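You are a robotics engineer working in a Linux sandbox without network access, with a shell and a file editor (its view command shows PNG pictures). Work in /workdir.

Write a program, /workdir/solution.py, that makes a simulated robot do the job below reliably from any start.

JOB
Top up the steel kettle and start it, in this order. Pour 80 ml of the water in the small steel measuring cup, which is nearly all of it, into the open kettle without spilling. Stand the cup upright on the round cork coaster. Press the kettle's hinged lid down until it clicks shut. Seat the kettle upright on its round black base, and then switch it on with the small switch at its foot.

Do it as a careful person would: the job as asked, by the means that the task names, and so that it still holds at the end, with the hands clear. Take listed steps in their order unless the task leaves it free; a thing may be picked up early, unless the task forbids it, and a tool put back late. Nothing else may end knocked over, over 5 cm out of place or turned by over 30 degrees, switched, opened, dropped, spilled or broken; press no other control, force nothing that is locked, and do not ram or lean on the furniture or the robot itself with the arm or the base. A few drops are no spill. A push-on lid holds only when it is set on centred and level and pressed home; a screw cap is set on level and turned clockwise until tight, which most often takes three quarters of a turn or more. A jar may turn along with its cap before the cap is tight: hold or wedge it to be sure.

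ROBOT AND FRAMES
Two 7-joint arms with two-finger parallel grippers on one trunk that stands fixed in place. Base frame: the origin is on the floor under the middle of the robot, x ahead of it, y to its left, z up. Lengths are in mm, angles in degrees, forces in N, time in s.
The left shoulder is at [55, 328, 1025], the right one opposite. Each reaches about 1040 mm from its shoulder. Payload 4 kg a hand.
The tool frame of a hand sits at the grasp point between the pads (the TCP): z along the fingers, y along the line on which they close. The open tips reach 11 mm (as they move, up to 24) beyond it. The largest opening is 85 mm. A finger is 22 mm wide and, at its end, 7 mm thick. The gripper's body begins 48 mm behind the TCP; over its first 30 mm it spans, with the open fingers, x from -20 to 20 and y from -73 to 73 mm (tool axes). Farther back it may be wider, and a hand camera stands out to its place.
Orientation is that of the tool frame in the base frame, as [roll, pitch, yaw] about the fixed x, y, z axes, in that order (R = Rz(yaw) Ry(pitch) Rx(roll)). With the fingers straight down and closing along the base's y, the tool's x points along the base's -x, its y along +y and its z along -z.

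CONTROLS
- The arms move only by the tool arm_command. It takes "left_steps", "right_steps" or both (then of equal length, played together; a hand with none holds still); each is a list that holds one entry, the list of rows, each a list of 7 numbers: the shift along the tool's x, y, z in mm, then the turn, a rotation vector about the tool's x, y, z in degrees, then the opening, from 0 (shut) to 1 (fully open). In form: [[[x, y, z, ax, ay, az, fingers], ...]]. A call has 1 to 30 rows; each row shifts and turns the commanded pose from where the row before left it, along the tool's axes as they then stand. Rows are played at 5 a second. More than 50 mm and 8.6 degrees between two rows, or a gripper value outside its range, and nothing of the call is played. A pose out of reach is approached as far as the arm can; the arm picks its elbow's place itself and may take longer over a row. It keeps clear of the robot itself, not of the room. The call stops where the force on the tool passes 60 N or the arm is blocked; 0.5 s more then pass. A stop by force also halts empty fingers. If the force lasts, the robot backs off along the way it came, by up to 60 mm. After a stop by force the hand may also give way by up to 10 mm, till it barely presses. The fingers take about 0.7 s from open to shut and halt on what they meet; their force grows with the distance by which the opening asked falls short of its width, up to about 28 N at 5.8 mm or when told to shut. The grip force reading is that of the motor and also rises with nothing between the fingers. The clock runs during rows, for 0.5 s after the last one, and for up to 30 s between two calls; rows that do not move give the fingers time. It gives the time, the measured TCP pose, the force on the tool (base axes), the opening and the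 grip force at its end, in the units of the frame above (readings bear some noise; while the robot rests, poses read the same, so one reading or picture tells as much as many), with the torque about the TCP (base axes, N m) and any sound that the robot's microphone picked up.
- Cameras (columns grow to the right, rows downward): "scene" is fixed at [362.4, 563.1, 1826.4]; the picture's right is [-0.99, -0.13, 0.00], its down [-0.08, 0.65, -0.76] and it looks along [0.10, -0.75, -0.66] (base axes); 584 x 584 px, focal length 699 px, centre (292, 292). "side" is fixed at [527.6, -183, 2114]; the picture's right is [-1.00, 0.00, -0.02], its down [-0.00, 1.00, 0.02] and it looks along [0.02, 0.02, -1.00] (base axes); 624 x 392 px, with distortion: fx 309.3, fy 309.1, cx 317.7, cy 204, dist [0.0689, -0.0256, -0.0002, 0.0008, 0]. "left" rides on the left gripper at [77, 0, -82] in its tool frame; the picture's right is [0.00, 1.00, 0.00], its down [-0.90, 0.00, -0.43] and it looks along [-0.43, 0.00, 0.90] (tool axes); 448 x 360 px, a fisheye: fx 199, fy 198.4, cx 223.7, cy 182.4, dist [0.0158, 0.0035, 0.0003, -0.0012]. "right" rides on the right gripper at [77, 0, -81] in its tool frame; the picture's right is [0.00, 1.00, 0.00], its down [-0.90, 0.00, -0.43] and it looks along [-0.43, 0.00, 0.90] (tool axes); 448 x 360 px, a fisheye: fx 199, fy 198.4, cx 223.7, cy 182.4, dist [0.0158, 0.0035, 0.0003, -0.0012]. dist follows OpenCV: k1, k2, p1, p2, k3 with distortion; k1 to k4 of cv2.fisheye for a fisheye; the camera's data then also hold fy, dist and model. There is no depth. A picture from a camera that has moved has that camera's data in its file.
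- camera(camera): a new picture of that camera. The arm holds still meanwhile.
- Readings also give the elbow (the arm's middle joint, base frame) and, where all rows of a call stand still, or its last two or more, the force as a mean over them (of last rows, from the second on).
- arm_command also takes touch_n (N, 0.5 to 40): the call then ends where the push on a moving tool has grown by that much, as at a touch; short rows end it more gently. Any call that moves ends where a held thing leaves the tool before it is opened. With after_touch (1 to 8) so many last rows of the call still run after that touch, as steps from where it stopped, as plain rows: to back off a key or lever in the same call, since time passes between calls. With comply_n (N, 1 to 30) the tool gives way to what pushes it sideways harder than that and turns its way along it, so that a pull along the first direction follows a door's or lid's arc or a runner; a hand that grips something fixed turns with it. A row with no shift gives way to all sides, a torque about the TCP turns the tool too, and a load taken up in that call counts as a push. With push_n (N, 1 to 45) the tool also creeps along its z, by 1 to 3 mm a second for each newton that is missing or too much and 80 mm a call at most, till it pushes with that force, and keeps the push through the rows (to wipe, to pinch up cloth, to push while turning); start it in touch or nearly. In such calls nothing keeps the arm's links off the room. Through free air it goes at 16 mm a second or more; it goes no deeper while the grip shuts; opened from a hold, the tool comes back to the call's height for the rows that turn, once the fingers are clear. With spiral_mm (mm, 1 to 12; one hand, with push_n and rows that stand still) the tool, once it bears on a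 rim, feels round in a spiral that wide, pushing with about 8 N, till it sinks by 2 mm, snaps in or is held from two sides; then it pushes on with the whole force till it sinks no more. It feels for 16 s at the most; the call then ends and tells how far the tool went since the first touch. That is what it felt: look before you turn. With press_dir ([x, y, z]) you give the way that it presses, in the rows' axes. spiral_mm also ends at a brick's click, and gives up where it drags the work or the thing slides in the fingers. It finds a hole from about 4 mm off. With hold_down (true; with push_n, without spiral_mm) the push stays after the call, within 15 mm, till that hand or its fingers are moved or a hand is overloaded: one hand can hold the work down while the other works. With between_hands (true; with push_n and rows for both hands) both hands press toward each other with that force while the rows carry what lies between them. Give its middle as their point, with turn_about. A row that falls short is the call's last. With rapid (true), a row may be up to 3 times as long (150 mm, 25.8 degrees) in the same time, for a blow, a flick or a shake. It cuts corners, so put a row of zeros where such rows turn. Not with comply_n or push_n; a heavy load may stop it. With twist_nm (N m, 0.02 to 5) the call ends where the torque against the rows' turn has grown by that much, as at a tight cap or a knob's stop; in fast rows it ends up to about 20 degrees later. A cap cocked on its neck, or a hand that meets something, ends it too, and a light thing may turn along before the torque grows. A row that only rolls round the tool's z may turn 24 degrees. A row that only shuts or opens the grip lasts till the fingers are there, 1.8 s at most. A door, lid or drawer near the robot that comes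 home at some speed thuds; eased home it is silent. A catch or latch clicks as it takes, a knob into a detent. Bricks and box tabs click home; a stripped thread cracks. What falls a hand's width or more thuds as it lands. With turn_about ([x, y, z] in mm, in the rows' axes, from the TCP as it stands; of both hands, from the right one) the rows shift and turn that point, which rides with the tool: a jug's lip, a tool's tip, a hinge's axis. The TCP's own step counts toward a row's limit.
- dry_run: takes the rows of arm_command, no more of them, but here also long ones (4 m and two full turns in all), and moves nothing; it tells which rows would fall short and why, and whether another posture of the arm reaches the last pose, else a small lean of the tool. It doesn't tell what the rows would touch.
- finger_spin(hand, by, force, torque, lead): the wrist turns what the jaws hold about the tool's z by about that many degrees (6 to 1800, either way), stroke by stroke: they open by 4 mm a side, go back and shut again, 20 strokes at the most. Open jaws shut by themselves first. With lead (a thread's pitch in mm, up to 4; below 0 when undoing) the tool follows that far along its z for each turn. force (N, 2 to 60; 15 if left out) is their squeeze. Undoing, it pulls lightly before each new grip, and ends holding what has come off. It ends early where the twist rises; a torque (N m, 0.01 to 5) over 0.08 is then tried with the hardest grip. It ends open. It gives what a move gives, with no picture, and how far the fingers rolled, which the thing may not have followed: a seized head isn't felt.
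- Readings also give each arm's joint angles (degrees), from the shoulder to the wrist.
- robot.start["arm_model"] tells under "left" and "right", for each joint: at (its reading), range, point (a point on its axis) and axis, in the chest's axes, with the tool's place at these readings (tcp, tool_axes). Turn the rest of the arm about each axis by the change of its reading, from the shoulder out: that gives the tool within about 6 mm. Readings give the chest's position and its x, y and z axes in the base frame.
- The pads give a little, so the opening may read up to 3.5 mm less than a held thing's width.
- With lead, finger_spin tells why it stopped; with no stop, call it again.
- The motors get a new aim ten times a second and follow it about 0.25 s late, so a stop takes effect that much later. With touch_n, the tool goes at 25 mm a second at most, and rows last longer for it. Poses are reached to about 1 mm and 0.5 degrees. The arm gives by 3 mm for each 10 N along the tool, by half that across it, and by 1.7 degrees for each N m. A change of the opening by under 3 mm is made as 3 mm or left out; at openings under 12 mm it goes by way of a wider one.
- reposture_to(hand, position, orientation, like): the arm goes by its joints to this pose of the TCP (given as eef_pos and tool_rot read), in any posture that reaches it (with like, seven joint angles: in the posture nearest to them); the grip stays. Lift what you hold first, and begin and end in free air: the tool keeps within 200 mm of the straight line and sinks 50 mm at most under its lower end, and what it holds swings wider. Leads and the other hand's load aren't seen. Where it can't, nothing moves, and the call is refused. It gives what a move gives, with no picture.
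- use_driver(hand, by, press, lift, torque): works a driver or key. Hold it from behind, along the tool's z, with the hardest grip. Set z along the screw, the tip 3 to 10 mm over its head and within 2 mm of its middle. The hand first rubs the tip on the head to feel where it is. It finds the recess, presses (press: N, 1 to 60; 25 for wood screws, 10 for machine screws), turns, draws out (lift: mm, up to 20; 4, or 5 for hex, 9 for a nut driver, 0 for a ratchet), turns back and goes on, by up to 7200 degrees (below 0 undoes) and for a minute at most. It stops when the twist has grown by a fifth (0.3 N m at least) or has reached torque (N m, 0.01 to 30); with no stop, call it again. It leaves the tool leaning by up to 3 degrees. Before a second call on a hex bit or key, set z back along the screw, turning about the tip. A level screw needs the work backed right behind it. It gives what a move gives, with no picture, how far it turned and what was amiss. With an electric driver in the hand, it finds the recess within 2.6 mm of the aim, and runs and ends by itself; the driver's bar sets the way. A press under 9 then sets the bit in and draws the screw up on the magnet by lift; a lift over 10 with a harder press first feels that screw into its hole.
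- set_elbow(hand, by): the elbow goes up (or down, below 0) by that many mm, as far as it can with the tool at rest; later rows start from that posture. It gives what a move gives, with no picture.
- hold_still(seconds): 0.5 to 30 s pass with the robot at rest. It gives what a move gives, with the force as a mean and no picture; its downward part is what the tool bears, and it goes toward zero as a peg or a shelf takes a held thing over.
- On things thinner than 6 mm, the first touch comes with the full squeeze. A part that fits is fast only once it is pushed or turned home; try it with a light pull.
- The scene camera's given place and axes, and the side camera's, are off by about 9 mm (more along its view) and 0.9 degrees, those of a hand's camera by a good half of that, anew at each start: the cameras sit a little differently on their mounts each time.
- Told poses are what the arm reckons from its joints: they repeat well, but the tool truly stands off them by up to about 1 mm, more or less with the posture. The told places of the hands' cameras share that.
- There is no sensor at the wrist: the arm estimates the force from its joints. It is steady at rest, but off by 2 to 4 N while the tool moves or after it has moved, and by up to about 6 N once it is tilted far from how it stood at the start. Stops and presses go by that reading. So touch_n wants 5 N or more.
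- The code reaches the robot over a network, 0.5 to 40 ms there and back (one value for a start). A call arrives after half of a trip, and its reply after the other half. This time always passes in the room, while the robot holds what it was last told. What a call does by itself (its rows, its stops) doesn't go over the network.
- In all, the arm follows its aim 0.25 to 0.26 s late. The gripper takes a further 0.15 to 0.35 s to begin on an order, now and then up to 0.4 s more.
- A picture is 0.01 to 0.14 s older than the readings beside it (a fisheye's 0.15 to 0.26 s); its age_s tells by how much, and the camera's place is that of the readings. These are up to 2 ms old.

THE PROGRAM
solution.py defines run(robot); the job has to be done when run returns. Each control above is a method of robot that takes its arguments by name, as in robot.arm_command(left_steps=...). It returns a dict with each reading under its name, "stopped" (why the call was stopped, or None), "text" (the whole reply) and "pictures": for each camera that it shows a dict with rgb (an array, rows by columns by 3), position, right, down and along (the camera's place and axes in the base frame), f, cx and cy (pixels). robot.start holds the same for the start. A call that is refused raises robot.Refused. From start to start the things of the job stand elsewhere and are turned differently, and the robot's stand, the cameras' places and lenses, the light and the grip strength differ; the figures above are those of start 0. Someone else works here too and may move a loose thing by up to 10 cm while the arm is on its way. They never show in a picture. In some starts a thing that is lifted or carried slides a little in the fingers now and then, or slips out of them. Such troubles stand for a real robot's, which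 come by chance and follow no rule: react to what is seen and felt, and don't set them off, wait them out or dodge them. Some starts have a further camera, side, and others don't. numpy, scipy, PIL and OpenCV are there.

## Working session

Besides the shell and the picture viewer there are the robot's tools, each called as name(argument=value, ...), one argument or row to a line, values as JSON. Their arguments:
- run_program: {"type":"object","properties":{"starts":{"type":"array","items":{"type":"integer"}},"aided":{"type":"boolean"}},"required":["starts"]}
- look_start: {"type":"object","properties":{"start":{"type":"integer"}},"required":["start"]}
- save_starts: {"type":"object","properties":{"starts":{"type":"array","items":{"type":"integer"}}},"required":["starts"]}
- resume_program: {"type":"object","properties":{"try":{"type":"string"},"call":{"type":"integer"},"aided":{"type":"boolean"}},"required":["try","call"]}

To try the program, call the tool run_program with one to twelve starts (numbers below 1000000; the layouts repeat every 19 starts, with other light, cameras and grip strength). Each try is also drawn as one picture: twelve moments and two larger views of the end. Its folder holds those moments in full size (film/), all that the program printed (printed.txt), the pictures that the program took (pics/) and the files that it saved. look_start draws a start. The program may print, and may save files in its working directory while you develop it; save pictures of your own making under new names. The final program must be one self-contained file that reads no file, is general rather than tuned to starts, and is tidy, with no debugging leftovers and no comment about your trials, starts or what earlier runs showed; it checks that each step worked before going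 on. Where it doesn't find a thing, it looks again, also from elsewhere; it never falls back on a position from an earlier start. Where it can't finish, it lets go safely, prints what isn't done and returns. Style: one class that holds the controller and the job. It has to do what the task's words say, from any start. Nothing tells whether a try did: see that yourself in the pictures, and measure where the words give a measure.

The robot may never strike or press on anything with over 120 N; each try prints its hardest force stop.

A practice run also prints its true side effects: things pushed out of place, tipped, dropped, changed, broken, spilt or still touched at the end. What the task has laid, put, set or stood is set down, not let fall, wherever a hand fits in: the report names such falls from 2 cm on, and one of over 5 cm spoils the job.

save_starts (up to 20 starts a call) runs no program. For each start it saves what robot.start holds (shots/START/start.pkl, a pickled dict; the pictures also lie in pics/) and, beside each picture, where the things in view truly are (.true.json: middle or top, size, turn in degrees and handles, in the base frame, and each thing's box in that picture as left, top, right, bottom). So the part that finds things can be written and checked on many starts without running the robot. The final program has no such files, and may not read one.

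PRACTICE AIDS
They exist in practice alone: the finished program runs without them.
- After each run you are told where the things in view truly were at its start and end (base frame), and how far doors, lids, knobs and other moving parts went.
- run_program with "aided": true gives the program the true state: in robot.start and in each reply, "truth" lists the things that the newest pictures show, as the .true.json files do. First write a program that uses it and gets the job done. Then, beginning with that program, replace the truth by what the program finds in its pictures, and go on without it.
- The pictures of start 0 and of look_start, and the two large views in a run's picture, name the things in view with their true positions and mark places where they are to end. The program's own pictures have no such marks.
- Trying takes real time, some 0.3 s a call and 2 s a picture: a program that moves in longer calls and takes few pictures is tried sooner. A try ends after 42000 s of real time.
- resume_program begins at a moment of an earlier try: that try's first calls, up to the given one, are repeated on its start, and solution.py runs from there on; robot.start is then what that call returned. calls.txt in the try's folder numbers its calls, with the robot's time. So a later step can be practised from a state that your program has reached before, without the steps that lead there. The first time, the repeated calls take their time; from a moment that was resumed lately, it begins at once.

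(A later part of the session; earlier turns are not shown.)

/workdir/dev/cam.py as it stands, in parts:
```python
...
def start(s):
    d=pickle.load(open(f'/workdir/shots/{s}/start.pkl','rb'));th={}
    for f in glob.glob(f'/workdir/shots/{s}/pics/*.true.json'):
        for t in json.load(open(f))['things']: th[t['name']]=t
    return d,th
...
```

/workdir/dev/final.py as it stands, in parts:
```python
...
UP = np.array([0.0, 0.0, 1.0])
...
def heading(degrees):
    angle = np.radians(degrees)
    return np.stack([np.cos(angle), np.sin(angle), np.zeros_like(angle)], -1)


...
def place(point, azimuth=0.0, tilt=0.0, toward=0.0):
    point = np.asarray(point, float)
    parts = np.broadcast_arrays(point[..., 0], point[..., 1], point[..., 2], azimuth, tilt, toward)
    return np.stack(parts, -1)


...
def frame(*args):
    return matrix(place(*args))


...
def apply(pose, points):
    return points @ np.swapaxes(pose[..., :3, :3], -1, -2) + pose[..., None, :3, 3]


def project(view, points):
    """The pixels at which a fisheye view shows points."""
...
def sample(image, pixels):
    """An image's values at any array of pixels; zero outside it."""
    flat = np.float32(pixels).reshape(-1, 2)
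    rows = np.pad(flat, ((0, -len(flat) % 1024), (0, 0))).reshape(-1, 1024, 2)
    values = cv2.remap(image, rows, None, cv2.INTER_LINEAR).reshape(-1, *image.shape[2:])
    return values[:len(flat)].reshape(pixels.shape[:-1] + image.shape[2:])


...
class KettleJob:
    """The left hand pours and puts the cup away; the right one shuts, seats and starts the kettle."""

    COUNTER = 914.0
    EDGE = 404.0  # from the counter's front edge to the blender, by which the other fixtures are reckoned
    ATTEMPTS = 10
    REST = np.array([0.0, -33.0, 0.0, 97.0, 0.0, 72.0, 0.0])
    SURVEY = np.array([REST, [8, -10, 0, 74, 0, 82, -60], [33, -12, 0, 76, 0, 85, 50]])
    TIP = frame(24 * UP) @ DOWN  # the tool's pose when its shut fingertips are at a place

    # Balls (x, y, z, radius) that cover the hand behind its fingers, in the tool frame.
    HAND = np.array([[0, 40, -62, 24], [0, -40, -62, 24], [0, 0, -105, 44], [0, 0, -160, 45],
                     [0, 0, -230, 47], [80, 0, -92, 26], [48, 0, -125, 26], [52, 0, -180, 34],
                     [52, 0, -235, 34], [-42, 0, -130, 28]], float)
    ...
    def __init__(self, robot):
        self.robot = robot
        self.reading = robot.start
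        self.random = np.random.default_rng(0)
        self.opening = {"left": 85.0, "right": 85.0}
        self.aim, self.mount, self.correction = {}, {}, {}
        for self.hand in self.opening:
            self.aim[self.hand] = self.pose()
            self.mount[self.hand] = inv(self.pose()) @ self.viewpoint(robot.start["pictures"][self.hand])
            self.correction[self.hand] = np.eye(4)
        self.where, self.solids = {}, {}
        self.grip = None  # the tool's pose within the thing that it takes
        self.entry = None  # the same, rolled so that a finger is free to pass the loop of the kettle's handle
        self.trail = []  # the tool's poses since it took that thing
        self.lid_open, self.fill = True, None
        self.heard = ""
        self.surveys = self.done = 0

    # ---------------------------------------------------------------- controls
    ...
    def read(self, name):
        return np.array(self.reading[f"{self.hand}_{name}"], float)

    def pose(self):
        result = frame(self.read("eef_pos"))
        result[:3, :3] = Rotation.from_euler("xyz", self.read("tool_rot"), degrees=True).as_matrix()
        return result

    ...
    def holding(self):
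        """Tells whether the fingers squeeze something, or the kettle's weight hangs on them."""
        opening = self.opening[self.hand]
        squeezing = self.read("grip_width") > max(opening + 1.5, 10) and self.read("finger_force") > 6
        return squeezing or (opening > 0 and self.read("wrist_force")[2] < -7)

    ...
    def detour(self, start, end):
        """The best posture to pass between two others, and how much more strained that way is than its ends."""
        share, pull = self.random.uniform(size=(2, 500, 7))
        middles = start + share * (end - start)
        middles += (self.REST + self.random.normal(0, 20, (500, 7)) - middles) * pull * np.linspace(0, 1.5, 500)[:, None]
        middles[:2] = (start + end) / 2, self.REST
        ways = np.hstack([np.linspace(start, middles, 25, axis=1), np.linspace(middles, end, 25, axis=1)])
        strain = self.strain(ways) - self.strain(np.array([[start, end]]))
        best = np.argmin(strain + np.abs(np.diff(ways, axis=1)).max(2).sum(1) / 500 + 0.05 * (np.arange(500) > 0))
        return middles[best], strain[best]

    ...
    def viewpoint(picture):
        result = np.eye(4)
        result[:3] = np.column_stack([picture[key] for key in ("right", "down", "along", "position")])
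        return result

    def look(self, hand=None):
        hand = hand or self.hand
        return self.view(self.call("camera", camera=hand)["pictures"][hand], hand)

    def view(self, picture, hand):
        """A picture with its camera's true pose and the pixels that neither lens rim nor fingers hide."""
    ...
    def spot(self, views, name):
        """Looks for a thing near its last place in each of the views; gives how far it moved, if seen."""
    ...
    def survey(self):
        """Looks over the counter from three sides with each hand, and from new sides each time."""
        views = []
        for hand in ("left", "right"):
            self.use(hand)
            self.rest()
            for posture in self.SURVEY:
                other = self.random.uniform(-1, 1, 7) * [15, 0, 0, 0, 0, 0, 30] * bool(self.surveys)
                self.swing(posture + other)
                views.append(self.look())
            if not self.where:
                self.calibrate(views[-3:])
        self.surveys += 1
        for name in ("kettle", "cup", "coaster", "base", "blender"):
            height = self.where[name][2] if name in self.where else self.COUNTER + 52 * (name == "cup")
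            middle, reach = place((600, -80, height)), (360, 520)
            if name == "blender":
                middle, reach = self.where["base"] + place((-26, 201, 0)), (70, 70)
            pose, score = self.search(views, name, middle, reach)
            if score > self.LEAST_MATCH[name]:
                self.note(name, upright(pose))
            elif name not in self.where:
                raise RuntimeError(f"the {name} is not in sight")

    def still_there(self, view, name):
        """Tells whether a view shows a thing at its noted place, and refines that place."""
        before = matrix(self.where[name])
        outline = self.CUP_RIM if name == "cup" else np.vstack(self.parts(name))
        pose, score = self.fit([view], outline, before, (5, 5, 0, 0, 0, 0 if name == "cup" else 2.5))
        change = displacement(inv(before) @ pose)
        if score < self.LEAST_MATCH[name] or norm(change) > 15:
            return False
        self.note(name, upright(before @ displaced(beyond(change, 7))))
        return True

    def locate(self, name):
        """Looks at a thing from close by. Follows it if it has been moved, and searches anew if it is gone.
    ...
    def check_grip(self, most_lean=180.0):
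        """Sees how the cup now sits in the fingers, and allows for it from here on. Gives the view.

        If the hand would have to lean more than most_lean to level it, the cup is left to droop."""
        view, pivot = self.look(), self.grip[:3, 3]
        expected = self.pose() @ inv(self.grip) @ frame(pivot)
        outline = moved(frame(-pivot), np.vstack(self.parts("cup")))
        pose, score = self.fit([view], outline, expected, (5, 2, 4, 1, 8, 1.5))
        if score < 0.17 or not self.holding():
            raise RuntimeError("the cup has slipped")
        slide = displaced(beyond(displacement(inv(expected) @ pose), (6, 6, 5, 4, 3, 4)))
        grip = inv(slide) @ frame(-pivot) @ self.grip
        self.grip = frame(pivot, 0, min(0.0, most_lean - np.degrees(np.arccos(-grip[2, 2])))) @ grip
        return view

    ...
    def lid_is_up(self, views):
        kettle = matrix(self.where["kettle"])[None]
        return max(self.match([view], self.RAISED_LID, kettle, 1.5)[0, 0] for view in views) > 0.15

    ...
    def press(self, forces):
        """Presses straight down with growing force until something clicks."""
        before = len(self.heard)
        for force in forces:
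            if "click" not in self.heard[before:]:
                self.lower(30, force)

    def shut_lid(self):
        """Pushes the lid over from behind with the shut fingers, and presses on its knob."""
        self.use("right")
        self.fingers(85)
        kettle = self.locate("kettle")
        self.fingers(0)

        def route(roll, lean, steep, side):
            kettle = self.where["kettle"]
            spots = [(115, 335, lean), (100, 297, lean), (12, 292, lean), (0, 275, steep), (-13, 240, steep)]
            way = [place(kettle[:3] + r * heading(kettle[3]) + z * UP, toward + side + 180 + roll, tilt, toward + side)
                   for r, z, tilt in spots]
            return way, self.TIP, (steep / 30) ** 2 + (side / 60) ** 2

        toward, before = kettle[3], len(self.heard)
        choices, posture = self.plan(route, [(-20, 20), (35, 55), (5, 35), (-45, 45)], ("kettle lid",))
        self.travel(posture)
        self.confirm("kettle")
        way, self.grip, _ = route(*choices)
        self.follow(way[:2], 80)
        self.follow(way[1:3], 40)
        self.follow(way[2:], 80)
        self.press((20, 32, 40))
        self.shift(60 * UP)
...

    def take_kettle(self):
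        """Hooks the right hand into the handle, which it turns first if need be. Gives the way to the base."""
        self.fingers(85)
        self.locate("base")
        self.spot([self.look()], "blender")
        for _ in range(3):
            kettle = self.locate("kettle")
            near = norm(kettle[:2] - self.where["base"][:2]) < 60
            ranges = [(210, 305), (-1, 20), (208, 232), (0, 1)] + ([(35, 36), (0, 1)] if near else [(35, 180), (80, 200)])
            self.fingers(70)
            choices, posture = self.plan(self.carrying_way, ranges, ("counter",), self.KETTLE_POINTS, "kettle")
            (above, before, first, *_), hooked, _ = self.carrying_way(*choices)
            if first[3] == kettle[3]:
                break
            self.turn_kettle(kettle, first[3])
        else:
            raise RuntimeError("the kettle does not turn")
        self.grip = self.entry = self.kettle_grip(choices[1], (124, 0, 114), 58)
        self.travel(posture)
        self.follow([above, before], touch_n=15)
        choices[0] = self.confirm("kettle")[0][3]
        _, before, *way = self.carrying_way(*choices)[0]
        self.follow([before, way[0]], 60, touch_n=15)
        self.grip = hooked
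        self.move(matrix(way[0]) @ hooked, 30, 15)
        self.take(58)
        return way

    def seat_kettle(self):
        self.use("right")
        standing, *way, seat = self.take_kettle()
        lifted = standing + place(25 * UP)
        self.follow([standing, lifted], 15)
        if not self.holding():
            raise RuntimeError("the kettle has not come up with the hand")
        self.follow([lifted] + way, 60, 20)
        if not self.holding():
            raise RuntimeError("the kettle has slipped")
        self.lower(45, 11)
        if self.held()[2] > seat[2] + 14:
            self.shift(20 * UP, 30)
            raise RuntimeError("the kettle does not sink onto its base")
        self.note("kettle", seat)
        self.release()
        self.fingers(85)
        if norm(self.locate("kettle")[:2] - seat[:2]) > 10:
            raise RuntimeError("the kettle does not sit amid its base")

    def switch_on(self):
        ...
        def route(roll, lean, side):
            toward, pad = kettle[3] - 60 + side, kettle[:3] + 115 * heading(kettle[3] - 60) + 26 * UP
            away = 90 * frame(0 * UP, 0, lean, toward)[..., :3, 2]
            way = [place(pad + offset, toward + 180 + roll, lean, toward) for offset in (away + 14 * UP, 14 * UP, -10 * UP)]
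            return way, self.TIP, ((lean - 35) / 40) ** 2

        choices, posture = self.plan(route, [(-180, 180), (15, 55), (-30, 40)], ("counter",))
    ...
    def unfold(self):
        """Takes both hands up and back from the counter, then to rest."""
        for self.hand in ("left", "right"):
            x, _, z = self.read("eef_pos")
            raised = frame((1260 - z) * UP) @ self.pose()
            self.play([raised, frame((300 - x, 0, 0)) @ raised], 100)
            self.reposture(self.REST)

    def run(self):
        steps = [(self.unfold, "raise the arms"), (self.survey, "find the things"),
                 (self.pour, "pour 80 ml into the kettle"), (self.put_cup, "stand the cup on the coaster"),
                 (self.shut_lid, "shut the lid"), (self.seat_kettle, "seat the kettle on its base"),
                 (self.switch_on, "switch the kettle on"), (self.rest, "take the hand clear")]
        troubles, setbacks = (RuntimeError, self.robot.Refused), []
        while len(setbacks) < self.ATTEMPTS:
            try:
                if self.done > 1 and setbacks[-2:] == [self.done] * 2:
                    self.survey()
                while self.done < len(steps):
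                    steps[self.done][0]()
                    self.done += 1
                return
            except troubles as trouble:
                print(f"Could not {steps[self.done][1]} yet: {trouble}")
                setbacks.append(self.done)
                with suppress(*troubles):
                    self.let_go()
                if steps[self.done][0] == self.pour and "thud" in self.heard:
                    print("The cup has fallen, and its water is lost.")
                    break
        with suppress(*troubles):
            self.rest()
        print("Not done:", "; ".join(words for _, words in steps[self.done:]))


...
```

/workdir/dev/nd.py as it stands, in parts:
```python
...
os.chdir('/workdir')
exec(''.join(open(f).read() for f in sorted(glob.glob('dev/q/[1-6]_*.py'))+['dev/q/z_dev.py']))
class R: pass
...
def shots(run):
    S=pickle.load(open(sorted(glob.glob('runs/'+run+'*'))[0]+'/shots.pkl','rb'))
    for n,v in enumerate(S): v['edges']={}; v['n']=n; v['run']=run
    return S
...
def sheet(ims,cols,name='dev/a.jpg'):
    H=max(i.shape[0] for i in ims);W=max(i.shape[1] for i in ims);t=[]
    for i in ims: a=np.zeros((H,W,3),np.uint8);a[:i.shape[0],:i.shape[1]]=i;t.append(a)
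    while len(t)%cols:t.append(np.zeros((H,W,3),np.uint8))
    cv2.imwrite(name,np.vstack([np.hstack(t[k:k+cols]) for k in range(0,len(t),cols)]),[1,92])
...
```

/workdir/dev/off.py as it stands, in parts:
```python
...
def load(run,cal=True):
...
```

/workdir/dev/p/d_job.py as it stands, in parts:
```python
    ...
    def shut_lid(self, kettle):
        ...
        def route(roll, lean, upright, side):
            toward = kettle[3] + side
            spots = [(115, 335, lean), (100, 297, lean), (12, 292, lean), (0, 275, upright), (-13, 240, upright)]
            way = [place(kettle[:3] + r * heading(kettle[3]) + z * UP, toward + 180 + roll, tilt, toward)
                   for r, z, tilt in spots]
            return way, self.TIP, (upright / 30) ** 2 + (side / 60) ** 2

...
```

```bash
cd /workdir; python - <<'E'
import json
d=json.load(open('shots/0/pics/000_side.true.json')) if __import__('os').path.exists('shots/0/pics/000_side.true.json') else None
import glob; print(glob.glob('shots/0/pics/*'))
d=json.load(open(sorted(glob.glob('shots/0/pics/*scene*.true.json'))[0]))
d=d if isinstance(d,list) else d.get('things',d)
for t in d: print({k:v for k,v in t.items() if k!='box'})
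E
cat runs/037_start66/printed.txt | cut -c1-250; tail -3 runs/026_start57/calls.txt | cut -c1-200; for d in runs/02[3-6]* runs/037*; do echo $d $(tail -1 $d/printed.txt | cut -c1-100); done
```

```text
['shots/0/pics/000_scene.png', 'shots/0/pics/000_left.json', 'shots/0/pics/000_left.png', 'shots/0/pics/000_side.true.json', 'shots/0/pics/000_scene.json', 'shots/0/pics/000_scene.true.json', 'shots/0/pics/000_right.true.json', 'shots/0/pics/000_right.png', 'shots/0/pics/000_left.true.json', 'shots/0/pics/000_side.json', 'shots/0/pics/000_right.json', 'shots/0/pics/000_side.png']
{'name': 'measuring cup', 'centre': [484.0, -205.0, 940.0], 'size': [165.0, 78.0, 52.0], 'yaw': -1.0, 'tilt': 0, 'foot_top_z': [914.0, 966.0], 'handles': [[533.0, -206.0, 964.0]]}
{'name': 'kettle', 'centre': [515.0, -399.0, 1012.0], 'size': [219.0, 156.0, 196.0], 'yaw': -133.0, 'tilt': 0, 'foot_top_z': [914.0, 1110.0], 'handles': [[451.0, -467.0, 1027.0]]}
{'name': 'cork coaster', 'centre': [504.0, -3.0, 916.0], 'size': [96.0, 96.0, 5.0], 'yaw': 170.0, 'tilt': 0, 'foot_top_z': [914.0, 919.0]}
{'name': 'kettle lid', 'centre': [500.0, -415.0, 1170.0], 'handles': [[485.0, -430.0, 1190.0]], 'moves': 'turns', 'axis': [0.73, -0.68, 0.0], 'pivot': [494.0, -421.0, 1113.0], 'now': 81.9, 'shut_open': [0.0, 82.0]}
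{'name': 'kettle base', 'top': [841.0, -416.0, 931.0], 'size': [20.0, 20.0], 'yaw': 180.0}
{'name': 'kettle switch', 'centre': [428.0, -351.0, 936.0], 'handles': [[423.0, -349.0, 940.0]], 'moves': 'turns', 'axis': [-0.23, -0.97, 0.0], 'pivot': [466.0, -359.0, 936.0], 'now': -0.0, 'shut_open': [0.0, 14.0]}
{'name': 'knotted salt sachet', 'centre': [525.0, 435.0, 955.0], 'size': [65.0, 55.0, 82.0], 'yaw': 180.0, 'tilt': 0, 'foot_top_z': [914.0, 996.0]}
{'name': 'blender base dial', 'centre': [717.0, -232.0, 984.0], 'handles': [[709.0, -234.0, 986.0]], 'moves': 'turns', 'axis': [0.95, 0.17, -0.28], 'pivot': [726.0, -231.0, 981.0], 'now': 0.0, 'shut_open': [0.0, 140.0]}
{'name': 'crumpled freezer bag', 'centre': [620.0, 590.0, 931.0], 'size': [120.0, 150.0, 25.0], 'yaw': 180.0, 'tilt': 0, 'foot_top_z': [919.0, 944.0]}
{'name': 'broccoli floret', 'centre': [732.0, 137.0, 1052.0], 'size': [57.0, 52.0, 55.0], 'yaw': -104.0, 'tilt': 61, 'foot_top_z': [1006.0, 1099.0]}
{'name': 'coffee maker brew button', 'centre': [460.0, -750.0, 1186.0], 'handles': [[459.0, -746.0, 1186.0]], 'moves': 'slides', 'axis': [0.37, -0.93, 0.0], 'now': -0.0, 'shut_open': [0.0, 3.0]}
{'name': 'broccoli floret', 'centre': [752.0, 158.0, 1008.0], 'size': [57.0, 52.0, 55.0], 'yaw': -107.0, 'tilt': 34, 'foot_top_z': [968.0, 1048.0]}
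{'name': 'small cutting board', 'centre': [610.0, 635.0, 916.0], 'size': [200.0, 280.0, 5.0], 'yaw': -180.0, 'tilt': 0, 'foot_top_z': [914.0, 919.0]}
{'name': 'broccoli floret', 'centre': [733.0, 101.0, 1013.0], 'size': [57.0, 52.0, 55.0], 'yaw': -31.0, 'tilt': 73, 'foot_top_z': [973.0, 1053.0]}
right hand out of reach, approached as far as the arm can: row 3 (row 3: joint 5, 6 at its end (1 is at the shoulder); short by 23.0 mm and 0.0 degree take_cup/travel
right hand out of reach, approached as far as the arm can: row 1 (row 1: joint 5, 6 at its end (1 is at the shoulder); short by 23.0 mm and 0.0 degree take_cup/travel
STOP take_cup/travel stopped (right hand): the force on the tool passed its limit at 64 N (the readings are from after the stop); t
Could not pour 80 ml into the kettle yet: stopped (right hand): the force on the tool passed its limit at 64 N (the readings are from after the stop); the commanded pose is now the measured one
t 385 fill 90.185 pics 50
250 548.2 s camera
251 551.0 s reposture_to
252 553.8 s reposture_to
runs/023_start19 switch click True
runs/023_start2 switch click True
runs/023_start24 switch click True
runs/023_start32 RuntimeError: no clear way was found
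runs/024_start2 t 310 fill 89.26 pics 44
runs/025_start38 t 334 fill 90.185 pics 46
runs/025_start39 t 65 fill None pics 6
runs/025_start41 t 343 fill 89.26 pics 50
runs/026_start57 t 554 fill 89.26 pics 76
runs/026_start58 t 308 fill 89.26 pics 44
runs/026_start60 t 832 fill 89.26 pics 102
runs/026_start61 t 340 fill 88.33500000000001 pics 46
runs/026_start62 t 352 fill 89.26 pics 46
runs/026_start63 t 362 fill 89.26 pics 46
runs/037_start57 t 1681 fill 91.11 pics 216
runs/037_start60 t 341 fill 89.26 pics 50
runs/037_start64 Could not pour 80 ml into the kettle yet: the cup is not in sight
runs/037_start65 t 326 fill 90.185 pics 48
runs/037_start66 t 385 fill 90.185 pics 50
runs/037_start67 t 386 fill 90.185 pics 53
```

```bash
cd /workdir; tail -2 runs/037_start64/calls.txt; cat runs/037_start64/printed.txt | cut -c1-200 | head; cat runs/037_start57/printed.txt | cut -c1-170 | head -30; ls runs/037_start64 runs/037_start64/pics | head -30
```

```text
377 1069.2 s camera
378 1090.1 s reposture_to
Could not pour 80 ml into the kettle yet: the cup has slipped
heard: thud let_go/release
Could not pour 80 ml into the kettle yet: the cup is not in sight
Could not pour 80 ml into the kettle yet: the cup is not in sight
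Could not pour 80 ml into the kettle yet: the cup is not in sight
Could not seat the kettle on its base yet: the kettle does not sink onto its base
STOP let_go stopped in row 4 (right hand): the arm was blocked; the commanded pose is now the measured one
MOVED kettle [728.0, -480.0, 1043.0] -150.0 -> [548.0, -264.0, 1012.0] 68.0 t 346.2 step 5
plan take_kettle/turn_kettle 0.12 None {}
Could not seat the kettle on its base yet: no clear way was found
plan take_kettle/turn_kettle 0.17 None {}
Could not seat the kettle on its base yet: no clear way was found
plan take_kettle/turn_kettle 0.07 None {}
Could not seat the kettle on its base yet: no clear way was found
plan take_kettle/turn_kettle 0.07 None {}
Could not seat the kettle on its base yet: no clear way was found
plan take_kettle/turn_kettle 0.30 None {}
Could not seat the kettle on its base yet: no clear way was found
plan take_kettle/turn_kettle 0.07 None {}
Could not seat the kettle on its base yet: no clear way was found
right hand out of reach, approached as far as the arm can: row 2 (row 2: joint 7 at its end (1 is at the shoulder); short by 17.0 mm and 0.0 degrees) seat_kettle/release
Could not seat the kettle on its base yet: the arm fell short of its goal
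right hand out of reach, approached as far as the arm can: row 1 (row 1: joint 7 at its end (1 is at the shoulder); short by 14.0 mm and 0.0 degrees) let_go
Could not seat the kettle on its base yet: the base is not in sight
plan seat_kettle/take_kettle 8.41 None {'left appliances': -28, 'right appliances': 14}
Could not seat the kettle on its base yet: no clear way was found
Could not seat the kettle on its base yet: the base is not in sight
Could not seat the kettle on its base yet: the base is not in sight
Not done: seat the kettle on its base; switch the kettle on; take the hand clear
t 1681 fill 91.11 pics 216
runs/037_start64:
calls.txt
film
film.png
pics
printed.txt
solution.py

runs/037_start64/pics:
000_left.json
000_left.png
000_right.json
000_right.png
000_scene.json
000_scene.png
008_left.json
008_left.png
012_left.json
012_left.png
016_left.json
016_left.png
019_right.json
019_right.png
023_right.json
023_right.png
027_right.json
027_right.png
034_right.json
034_right.png
038_right.json
```

```bash
cd /workdir; for d in runs/02[4-6]* runs/037* runs/041*; do [ -f $d/log.txt ] && echo $d $(grep -E " grip (take_cup|pour|put_cup)" $d/log.txt | grep -oE "#[0-9]+ [0-9.]+" | cut -d' ' -f2 | head -9| tr '\n' ' ') " | lid" $(grep -E " lid " $d/log.txt | cut -d' ' -f4- | head -3 | tr '\n' ' '); done; awk 'length>120{print FILENAME": "FNR": "length}' dev/q/[1-6]*.py; python -m pyflakes dev/final.py 2>&1 | head
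```

```text
runs/024_start2 0.37 0.38 0.27 0.35 0.37  | lid [0.24, 0.51] [0.01]
runs/025_start38 0.32 0.38 0.28 0.35 0.36  | lid [0.48, 0.34] [0.05]
runs/025_start39  | lid
runs/025_start41 0.28 0.29 0.25 0.24 0.30  | lid [0.34, 0.55] [0.09]
runs/026_start57 0.28 0.29 0.31 0.27 0.34  | lid [0.39, 0.35] [0.07]
runs/026_start58 0.33 0.35 0.32 0.33 0.36  | lid [0.3, 0.53] [0.06]
runs/026_start60 0.32 0.28 0.30 0.28 0.32  | lid [0.41, 0.54] [0.08]
runs/026_start61 0.33 0.36 0.29 0.37 0.35  | lid [0.16, 0.42] [0.1]
runs/026_start62 0.34 0.36 0.30 0.35 0.37  | lid [0.33, 0.54] [0.04]
runs/026_start63 0.36 0.30 0.28 0.27 0.33  | lid [0.43, 0.38] [0.11]
runs/037_start57 0.34 0.28 0.31 0.31 0.32  | lid [0.29, 0.32] [0.06]
runs/037_start60 0.35 0.29 0.27 0.28 0.34  | lid [0.16, 0.55] [0.08]
runs/037_start65 0.29 0.32 0.28 0.29 0.36  | lid [0.33, 0.44] [0.04]
runs/037_start66 0.32 0.35 0.23 0.32 0.32  | lid [0.24, 0.57] [0.04]
runs/037_start67 0.36 0.34 0.30 0.32 0.35  | lid [0.2, 0.55] [0.06]
runs/041_start64 0.30 0.34 0.26  | lid [0.27, 0.5]
runs/041_start67 0.35 0.28 0.29  | lid [0.23, 0.55]
runs/041_start68 0.30 0.23 0.27  | lid [0.32, 0.55]
runs/041_start69 0.37 0.27 0.25  | lid [0.12, 0.57]
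runs/041_start70 0.35 0.23 0.28  | lid [0.15, 0.58]
runs/041_start71 0.30 0.30 0.25  | lid [0.39, 0.25]
runs/041_start72 0.40 0.25 0.28  | lid [0.28, 0.54]
runs/041_start73 0.32 0.27 0.30  | lid [0.24, 0.55]
runs/041_start74  | lid
runs/041_start75 0.34 0.25 0.26  | lid [0.16, 0.51]
runs/041_start76 0.31 0.27 0.28  | lid [0.46, 0.34]
dev/q/2_motion.py: 115: 121
dev/q/6_job.py: 245: 122
dev/q/6_job.py: 293: 124
python3.13: No module named pyflakes
```

```bash
cd /workdir; cat > dev/n4.py <<'E'
exec(open('/workdir/dev/nd.py').read())
def val(view):
    kettle=view['where']['kettle']
    dots = np.stack(np.meshgrid(np.arange(98, 128), np.arange(-14, 15), 18), -1).reshape(-1, 1, 3)
    points = dots + np.vstack([0 * UP, 8 * heading(np.arange(0, 360, 30))])
    shade = sample(np.float32(view["rgb"][..., 2]), project(view, apply(frame(kettle[:3], kettle[3] - 60), points)))
    return (shade[:, 0] - shade[:, 1:].max(1)).max()
ims=[]
for d in sorted(glob.glob('runs/02[4-6]*')+glob.glob('runs/03[0-7]*')):
    run=os.path.basename(d)
    try: S=shots(run)
    except Exception: continue
    L=[v for v in S if v['tag'].startswith('switch_on')]
    if L:
        print(run,[(v['tag'][10:14],int(val(v))) for v in L])
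        v=L[-1]; k=v['where']['kettle']; c=project(v,apply(frame(k[:3],k[3]-60),np.array([[112.,0,18]])))[0].astype(int)
        ims.append(cv2.resize(v['rgb'][c[1]-40:c[1]+40,c[0]-40:c[0]+40,::-1],None,fx=3,fy=3))
sheet(ims,7)
E
python dev/n4.py; grep -h -A6 "switch_on/confirm" runs/037_start6[057]/log.txt | cut -c1-130
```

```text
024_start2 [('conf', 23), ('lamp', 168)]
025_start38 [('conf', 9), ('lamp', 185)]
025_start41 [('conf', 22), ('lamp', 176)]
026_start57 [('conf', 15), ('lamp', 175)]
026_start58 [('conf', 13), ('lamp', 175)]
026_start61 [('conf', 26), ('lamp', 188)]
026_start62 [('conf', 22), ('lamp', 171)]
026_start63 [('conf', 2), ('lamp', 187)]
037_start60 [('conf', 12), ('lamp', 11), ('conf', 9), ('lamp', 160)]
037_start65 [('conf', 23), ('lamp', 162)]
037_start66 [('conf', 23), ('lamp', 181)]
037_start67 [('conf', 2), ('lamp', 155)]
 320.1 there switch_on/confirm kettle #46 0.21 fit [ 12.9 -12.5   2.   -7.5] used [  9.6 -11.5   2.   -4.1]
 324.6 STOP switch_on/press stopped in row 8 (right hand): the force on the tool changed by as much as was asked; the commanded po
 324.6 heard: click, click switch_on/press
 327.0 lamp False
 327.0 there switch_on/confirm kettle #48 0.25 fit [ 13.  -14.5   2.   -8.5] used [ 10.3 -12.5   2.   -5.3]
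 333.4 heard: click switch_on/press
 335.9 MOVED kettle [710.0, -376.0, 1031.0] -139.0 -> [713.0, -383.0, 1028.0] -148.0 t 335.9 step 6
 335.9 lamp True
--
 311.4 there switch_on/confirm kettle #46 0.44 fit [-2.5  2.2  0.   0.5] used [-1.9 -0.1  0.   1.2]
 317.8 STOP switch_on/press stopped in row 17 (right hand): the force on the tool changed by as much as was asked; the commanded p
 317.8 heard: click switch_on/press
 320.1 lamp True
--
 371.3 there switch_on/confirm kettle #51 0.38 fit [-2.  -0.8  0.   0. ] used [-0.  -1.4  0.   0.3]
 377.9 STOP switch_on/press stopped in row 17 (right hand): the force on the tool changed by as much as was asked; the commanded p
 377.9 heard: click switch_on/press
 380.2 lamp True
```

View /workdir/dev/a.jpg

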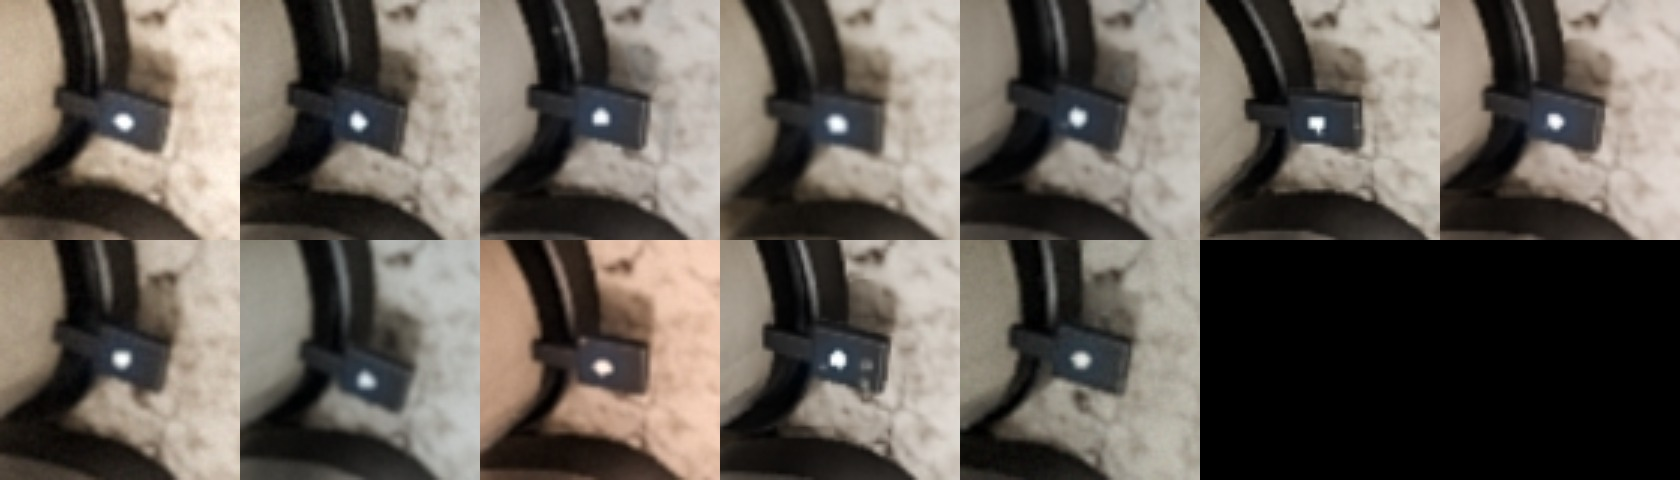

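```bash
cd /workdir; for s in 60 65 67 57; do echo == $s; grep -A16 -m1 "take_kettle/confirm" runs/037_start$s/log.txt | cut -c1-150; done; grep -h " seat " runs/03[3-6]*/log.txt runs/04*/log.txt
```

```text
== 60
 255.3 there take_kettle/confirm kettle #37 0.55 fit [ 3.   1.5  0.  -2.6] used [-0.3  0.5  0.   0.1]
 258.4 there take_kettle/confirm kettle #38 0.38 fit [-1.2 -0.6  0.  -0. ] used [-0.3  0.5  0.   0.1]
 263.8 grip seat_kettle/check_grip kettle #39 0.43 seen [-1.6  1.7  1.2  3.8  0.8 -0.4] left [0.1 0.3 1. ] tilt 1 w 61.5 15.8
 266.5 grip seat_kettle/check_grip kettle #40 0.43 seen [-1.7  2.7  0.7  2.5  0.8 -4. ] left [ 0.6 -0.1  1. ] tilt 1 w 61.5 15.3
 269.9 grip seat_kettle/check_grip kettle #41 0.42 seen [-1.5  0.9  0.3  2.   0.3 -6.9] left [-0.3 -1.4  1.3] tilt 2 w 61.5 15.8
 274.9 grip seat_kettle/check_grip kettle #42 0.38 seen [-0.1 -0.3 -1.1 -1.3  0.5 -5.2] left [ 0.5 -7.2  1. ] tilt 2 w 61.5 15.9
 284.1 STOP seat_kettle stopped in row 25 (right hand): the force on the tool changed by as much as was asked; the commanded pose now 
 284.1 grip seat_kettle/check_grip kettle #43 0.37 seen [ 0.3 -1.2 -1.2 -2.7  0.2  1.4] left [ 0.  -8.8  1.3] tilt 4 w 60.5 18.1
 285.8 grip release/check_grip kettle #44 0.35 seen [-2.9 -1.8  0.8 -0.7  0.  -3.4] left [  1.3 -10.    0.9] tilt 3 w 70.0 0.7
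 295.7 plan seat_kettle/locate 0.00 [ -1.  30. 177.] {}
 311.5 search seat_kettle/locate kettle #45 right 0.46 [ 3.1 -4.1  2.  -1.1]
 313.9 plan switch_on 0.20 [-110.   38.   30.] {}
 320.1 there switch_on/confirm kettle #46 0.21 fit [ 12.9 -12.5   2.   -7.5] used [  9.6 -11.5   2.   -4.1]
 324.6 STOP switch_on/press stopped in row 8 (right hand): the force on the tool changed by as much as was asked; the commanded pose now l
 324.6 heard: click, click switch_on/press
 327.0 lamp False
 327.0 there switch_on/confirm kettle #48 0.25 fit [ 13.  -14.5   2.   -8.5] used [ 10.3 -12.5   2.   -5.3]
== 65
 253.0 there take_kettle/confirm kettle #37 0.45 fit [-1.5 -1.1  0.  -1.7] used [-2.6 -1.1  0.   0.8]
 256.0 there take_kettle/confirm kettle #38 0.40 fit [-2.1 -0.4  0.   0.5] used [-2.6 -1.1  0.   0.8]
 261.7 grip seat_kettle/check_grip kettle #39 0.42 seen [ 0.3 -0.3  0.9  0.   1.  -2.8] left [-0.6  0.7  3. ] tilt 2 w 59.6 17.8
 263.3 grip seat_kettle/check_grip kettle #40 0.45 seen [ 0.1  0.3  1.  -0.1  0.9 -0.8] left [-0.4  1.6  3.6] tilt 2 w 59.6 17.8
 267.7 grip seat_kettle/check_grip kettle #41 0.46 seen [-0.1  0.6 -0.9  3.7  3.   0.5] left [0.2 7.1 0.8] tilt 2 w 59.6 17.8
 270.3 grip seat_kettle/check_grip kettle #42 0.44 seen [-1.8  2.3 -2.5  1.5  3.1 -7.2] left [-0.2 -2.1 -1.9] tilt 2 w 59.6 16.9
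 278.6 STOP seat_kettle stopped in row 26 (right hand): the force on the tool changed by as much as was asked; the commanded pose now 
 278.6 grip seat_kettle/check_grip kettle #43 0.43 seen [ 0.2  1.8 -2.6  2.   3.3 -5.7] left [-0.4 -7.3 -0.1] tilt 4 w 53.7 21.0
 280.3 grip release/check_grip kettle #44 0.43 seen [ 0.  -0.9 -4.3  0.3 -0.6  0.4] left [ 1.  -8.7 -5.1] tilt 0 w 70.8 0.2
 289.6 plan seat_kettle/locate 0.00 [ -8.  30. 174.] {}
 303.4 search seat_kettle/locate kettle #45 right 0.56 [-1.8 -0.3  0.   1.2]
 305.6 plan switch_on 0.16 [-115.   38.   28.] {}
 311.4 there switch_on/confirm kettle #46 0.44 fit [-2.5  2.2  0.   0.5] used [-1.9 -0.1  0.   1.2]
 317.8 STOP switch_on/press stopped in row 17 (right hand): the force on the tool changed by as much as was asked; the commanded pose now 
 317.8 heard: click switch_on/press
 320.1 lamp True
== 67
 256.7 there take_kettle/confirm kettle #37 0.47 fit [ 0.1 -1.5  0.  -1.8] used [ 0.1 -1.   0.  -0.1]
 259.8 there take_kettle/confirm kettle #38 0.18 fit [ 5.6  2.1  0.  -2.6] used [ 0.1 -1.   0.  -0.1]
 259.8 search take_kettle/confirm kettle #38 right 0.20 [-25.2 -28.3   0.   48.2]
 265.9 plan take_kettle/locate 0.01 [ -8.  14. 194.] {}
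 283.4 search take_kettle/locate base #39 right 0.47 [ 742.3 -367.5  914.   101. ]
 283.4 search seat_kettle/take_kettle blender #40 right 0.34 [ 0.6 -1.   0.   0. ]
 283.4 plan take_kettle/locate 0.00 [ -4.  30. 242.] {}
 287.8 search take_kettle/locate kettle #41 right 0.54 [ 0.3 -0.8  0.   0.1]
 289.5 plan seat_kettle/take_kettle 0.56 [293.   0. 221.   0.  87. 114.] {'left appliances': 14}
 309.5 there take_kettle/confirm kettle #42 0.46 fit [ 0.1 -1.2  0.  -1.6] used [ 0.3 -0.8  0.  -0. ]
 312.6 there take_kettle/confirm kettle #43 0.22 fit [-3.  -6.   0.  -1.1] used [-1.  -2.1  0.  -0. ]
 319.1 grip seat_kettle/check_grip kettle #44 0.34 seen [-0.2 -1.2  1.3  2.3  3.1  3.5] left [-0.2  3.2 -1.1] tilt 1 w 61.2 14.1
 321.3 grip seat_kettle/check_grip kettle #45 0.34 seen [-0.1 -1.2  1.2  2.1  1.3  0.7] left [ 0.1  4.  -1.5] tilt 0 w 61.2 14.3
 325.3 grip seat_kettle/check_grip kettle #46 0.35 seen [ 0.8 -2.3 -0.2  1.8 -0.5 -9. ] left [ 0.2 -2.6 -2.4] tilt 2 w 61.2 14.4
 328.6 grip seat_kettle/check_grip kettle #47 0.34 seen [ 1.  -1.1  0.4  2.1 -0.7 -6.3] left [ 1.5 -9.4 -1.6] tilt 1 w 61.6 14.8
 337.4 STOP seat_kettle stopped in row 25 (right hand): the force on the tool changed by as much as was asked; the commanded pose now 
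 337.4 grip seat_kettle/check_grip kettle #48 0.34 seen [ 1.5 -1.6 -0.2  0.8 -0.7 -3. ] left [ 0.7 -8.3 -2.1] tilt 1 w 61.6 15.1
== 57
 280.9 there take_kettle/confirm kettle #39 0.53 fit [ 1.2  0.8  0.  -1.8] used [-0.6  0.7  0.   0.1]
 283.9 there take_kettle/confirm kettle #40 0.42 fit [-1.   0.2  0.   0. ] used [-0.6  0.7  0.   0.1]
 289.6 grip seat_kettle/check_grip kettle #41 0.40 seen [-2.3  1.6  1.8  2.4  1.4 -1.4] left [ 1.  -0.   1.7] tilt 1 w 61.2 19.3
 291.9 grip seat_kettle/check_grip kettle #42 0.42 seen [-1.9  1.6  1.1  2.1  1.  -2. ] left [1.  1.  1.1] tilt 2 w 61.2 19.2
 296.1 grip seat_kettle/check_grip kettle #43 0.39 seen [  1.5  -2.9   0.    0.7   0.3 -11. ] left [ 1.7 -6.3  1.1] tilt 1 w 60.8 18.5
 299.4 grip seat_kettle/check_grip kettle #44 0.37 seen [ 1.9 -2.5  0.5  0.2  0.1 -0.6] left [ 0.4 -8.6  1. ] tilt 1 w 60.8 18.1
 309.1 STOP seat_kettle stopped in row 25 (right hand): the force on the tool changed by as much as was asked; the commanded pose now 
 309.1 grip seat_kettle/check_grip kettle #45 0.43 seen [-0.2  1.  -4.3  1.1  7.9 -4.7] left [  4.1 -13.2  -8.1] tilt 3 w 61.2 2.8
 317.8 STOP let_go stopped in row 4 (right hand): the arm was blocked; the commanded pose is now the measured one
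 318.9 STOP let_go stopped in row 3 (right hand): the force on the tool changed by as much as was asked; the commanded pose now l
 320.6 grip release/check_grip kettle #46 0.28 seen [-0.6 -2.9  1.9  7.8 -1.2 -2.1] left [ 17.9  33.2 -14.6] tilt 7 w 69.9 0.0
 326.6 STOP let_go/release stopped in row 2 (right hand): the force on the tool changed by as much as was asked; the commanded pose now l
 328.3 plan take_kettle/locate 0.01 [-10.  17. 196.] {}
 346.2 MOVED kettle [728.0, -480.0, 1043.0] -150.0 -> [548.0, -264.0, 1012.0] 68.0 t 346.2 step 5
 346.2 search take_kettle/locate base #47 right 0.51 [ 840.5 -416.   914.   105. ]
 346.2 search seat_kettle/take_kettle blender #48 right 0.35 [-1.  -0.5  0.   0. ]
 346.2 plan take_kettle/locate 0.00 [ -6.  30. 241.] {}
```

```bash
cd /workdir; cp -r dev/q dev/q_bak2; python - <<'E'
import re
def sub(f,a,b):
    p='dev/q/'+f; s=open(p).read(); assert s.count(a)==1,(f,a,s.count(a)); open(p,'w').write(s.replace(a,b))
sub('1_head.py','''        for self.hand in self.opening:
            self.aim[self.hand] = self.pose()
            self.mount[self.hand] = inv(self.pose()) @ self.viewpoint(robot.start["pictures"][self.hand])
            self.correction[self.hand] = np.eye(4)
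''','''        for hand in self.opening:
            self.hand = hand
            self.aim[hand] = self.pose()
            self.mount[hand] = inv(self.pose()) @ self.viewpoint(robot.start["pictures"][hand])
            self.correction[hand] = np.eye(4)
''')
sub('1_head.py','''        self.heard = ""
        self.surveys = self.done = 0
''','''        self.heard, self.misses = "", 0  # the sounds and the failed looks within the present step
        self.surveys = self.done = 0
''')
sub('1_head.py','ATTEMPTS = 10','ATTEMPTS = 8')
sub('2_motion.py','''        middles += (self.REST + self.random.normal(0, 20, (500, 7)) - middles) * pull * np.linspace(0, 1.5, 500)[:, None]
''','''        pull *= np.linspace(0, 1.5, 500)[:, None]
        middles += pull * (self.REST + self.random.normal(0, 20, (500, 7)) - middles)
''')
sub('5_things.py','''    def still_there(self, view, name):''','''    def convincing(self, score, least):
        """Tells whether a match is good enough. Pictures may be dull, so each miss lets a fainter one pass."""
        good = score > least * max(0.7, 0.9 ** self.misses)
        self.misses += not good
        return good

    def still_there(self, view, name):''')
sub('5_things.py','''        if score < self.LEAST_MATCH[name] or norm(change) > 15:''','''        if not self.convincing(score, self.LEAST_MATCH[name]) or norm(change) > 15:''')
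sub('5_things.py','''        if score < 0.17 or not self.holding():''','''        if not (self.holding() and self.convincing(score, 0.16)):''')
sub('5_things.py','''for view in views) > 0.15''','''for view in views) > 0.18''')
sub('6_job.py','''        toward, before = kettle[3], len(self.heard)
''','''        toward = kettle[3]
''')
sub('6_job.py','''"click" not in self.heard[before:]:
            raise RuntimeError("the lid has''','''"click" not in self.heard:
            raise RuntimeError("the lid has''')
sub('6_job.py','''        self.locate("base")
        self.spot([self.look()], "blender")
        for _ in range(3):
            kettle = self.locate("kettle")
            near = norm(kettle[:2] - self.where["base"][:2]) < 60
            ranges = [(210, 305), (-1, 20), (208, 232), (0, 1)] + ([(35, 36), (0, 1)] if near else [(35, 180), (80, 200)])
''','''        if not self.over_base(130):
            self.locate("base")
            self.spot([self.look()], "blender")
        for _ in range(3):
            kettle = self.locate("kettle")
            ranges = [(210, 305), (-1, 20), (208, 232), (0, 1)]
            ranges += [(35, 36), (0, 1)] if self.over_base(60) else [(35, 180), (80, 200)]
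''')
sub('6_job.py','''    def take_kettle(self):''','''    def over_base(self, within):
        return norm(self.where["kettle"][:2] - self.where["base"][:2]) < within

    def take_kettle(self):''')
sub('6_job.py','''        if norm(self.locate("kettle")[:2] - seat[:2]) > 10:
''','''        self.locate("kettle")
        if not self.over_base(10):
''')
sub('6_job.py','''            way = [place(pad + offset, toward + 180 + roll, lean, toward) for offset in (away + 14 * UP, 14 * UP, -10 * UP)]
''','''            way = [place(pad + offset, toward + 180 + roll, lean, toward)
                   for offset in (away + 14 * UP, 14 * UP, -10 * UP)]
''')
sub('6_job.py','''        for self.hand in ("left", "right"):
            x, _, z''','''        for hand in ("left", "right"):
            self.hand = hand
            x, _, z''')
sub('6_job.py','''                    self.done += 1
                return''','''                    self.done += 1
                    self.heard, self.misses = "", 0
                return''')
sub('z_dev.py','>2400:','>9000:')
E
dev/mq.sh; cp dev/final.py solution.py; python -m py_compile solution.py; awk 'length>120{print FILENAME": "FNR": "length}' solution.py; python - <<'E'
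import re
s=open('/workdir/solution.py').read()
for n in set(re.findall(r'def (\w+)',s)+re.findall(r'^\s*([A-Z_]+) =',s,re.M)):
    if len(re.findall(r'\b'+n+r'\b',s))<2: print('unused',n)
E
python - <<'E'
exec(open('/workdir/dev/nd.py').read())
S=shots('041_start74')
for n in (7,9,17):
    v=S[n]; j.where=dict(v['where']); print(j.still_there(v,'cup'),j.misses)
E
```

```text
1104 final.py
unused __init__
False 1
True 1
False 2
```

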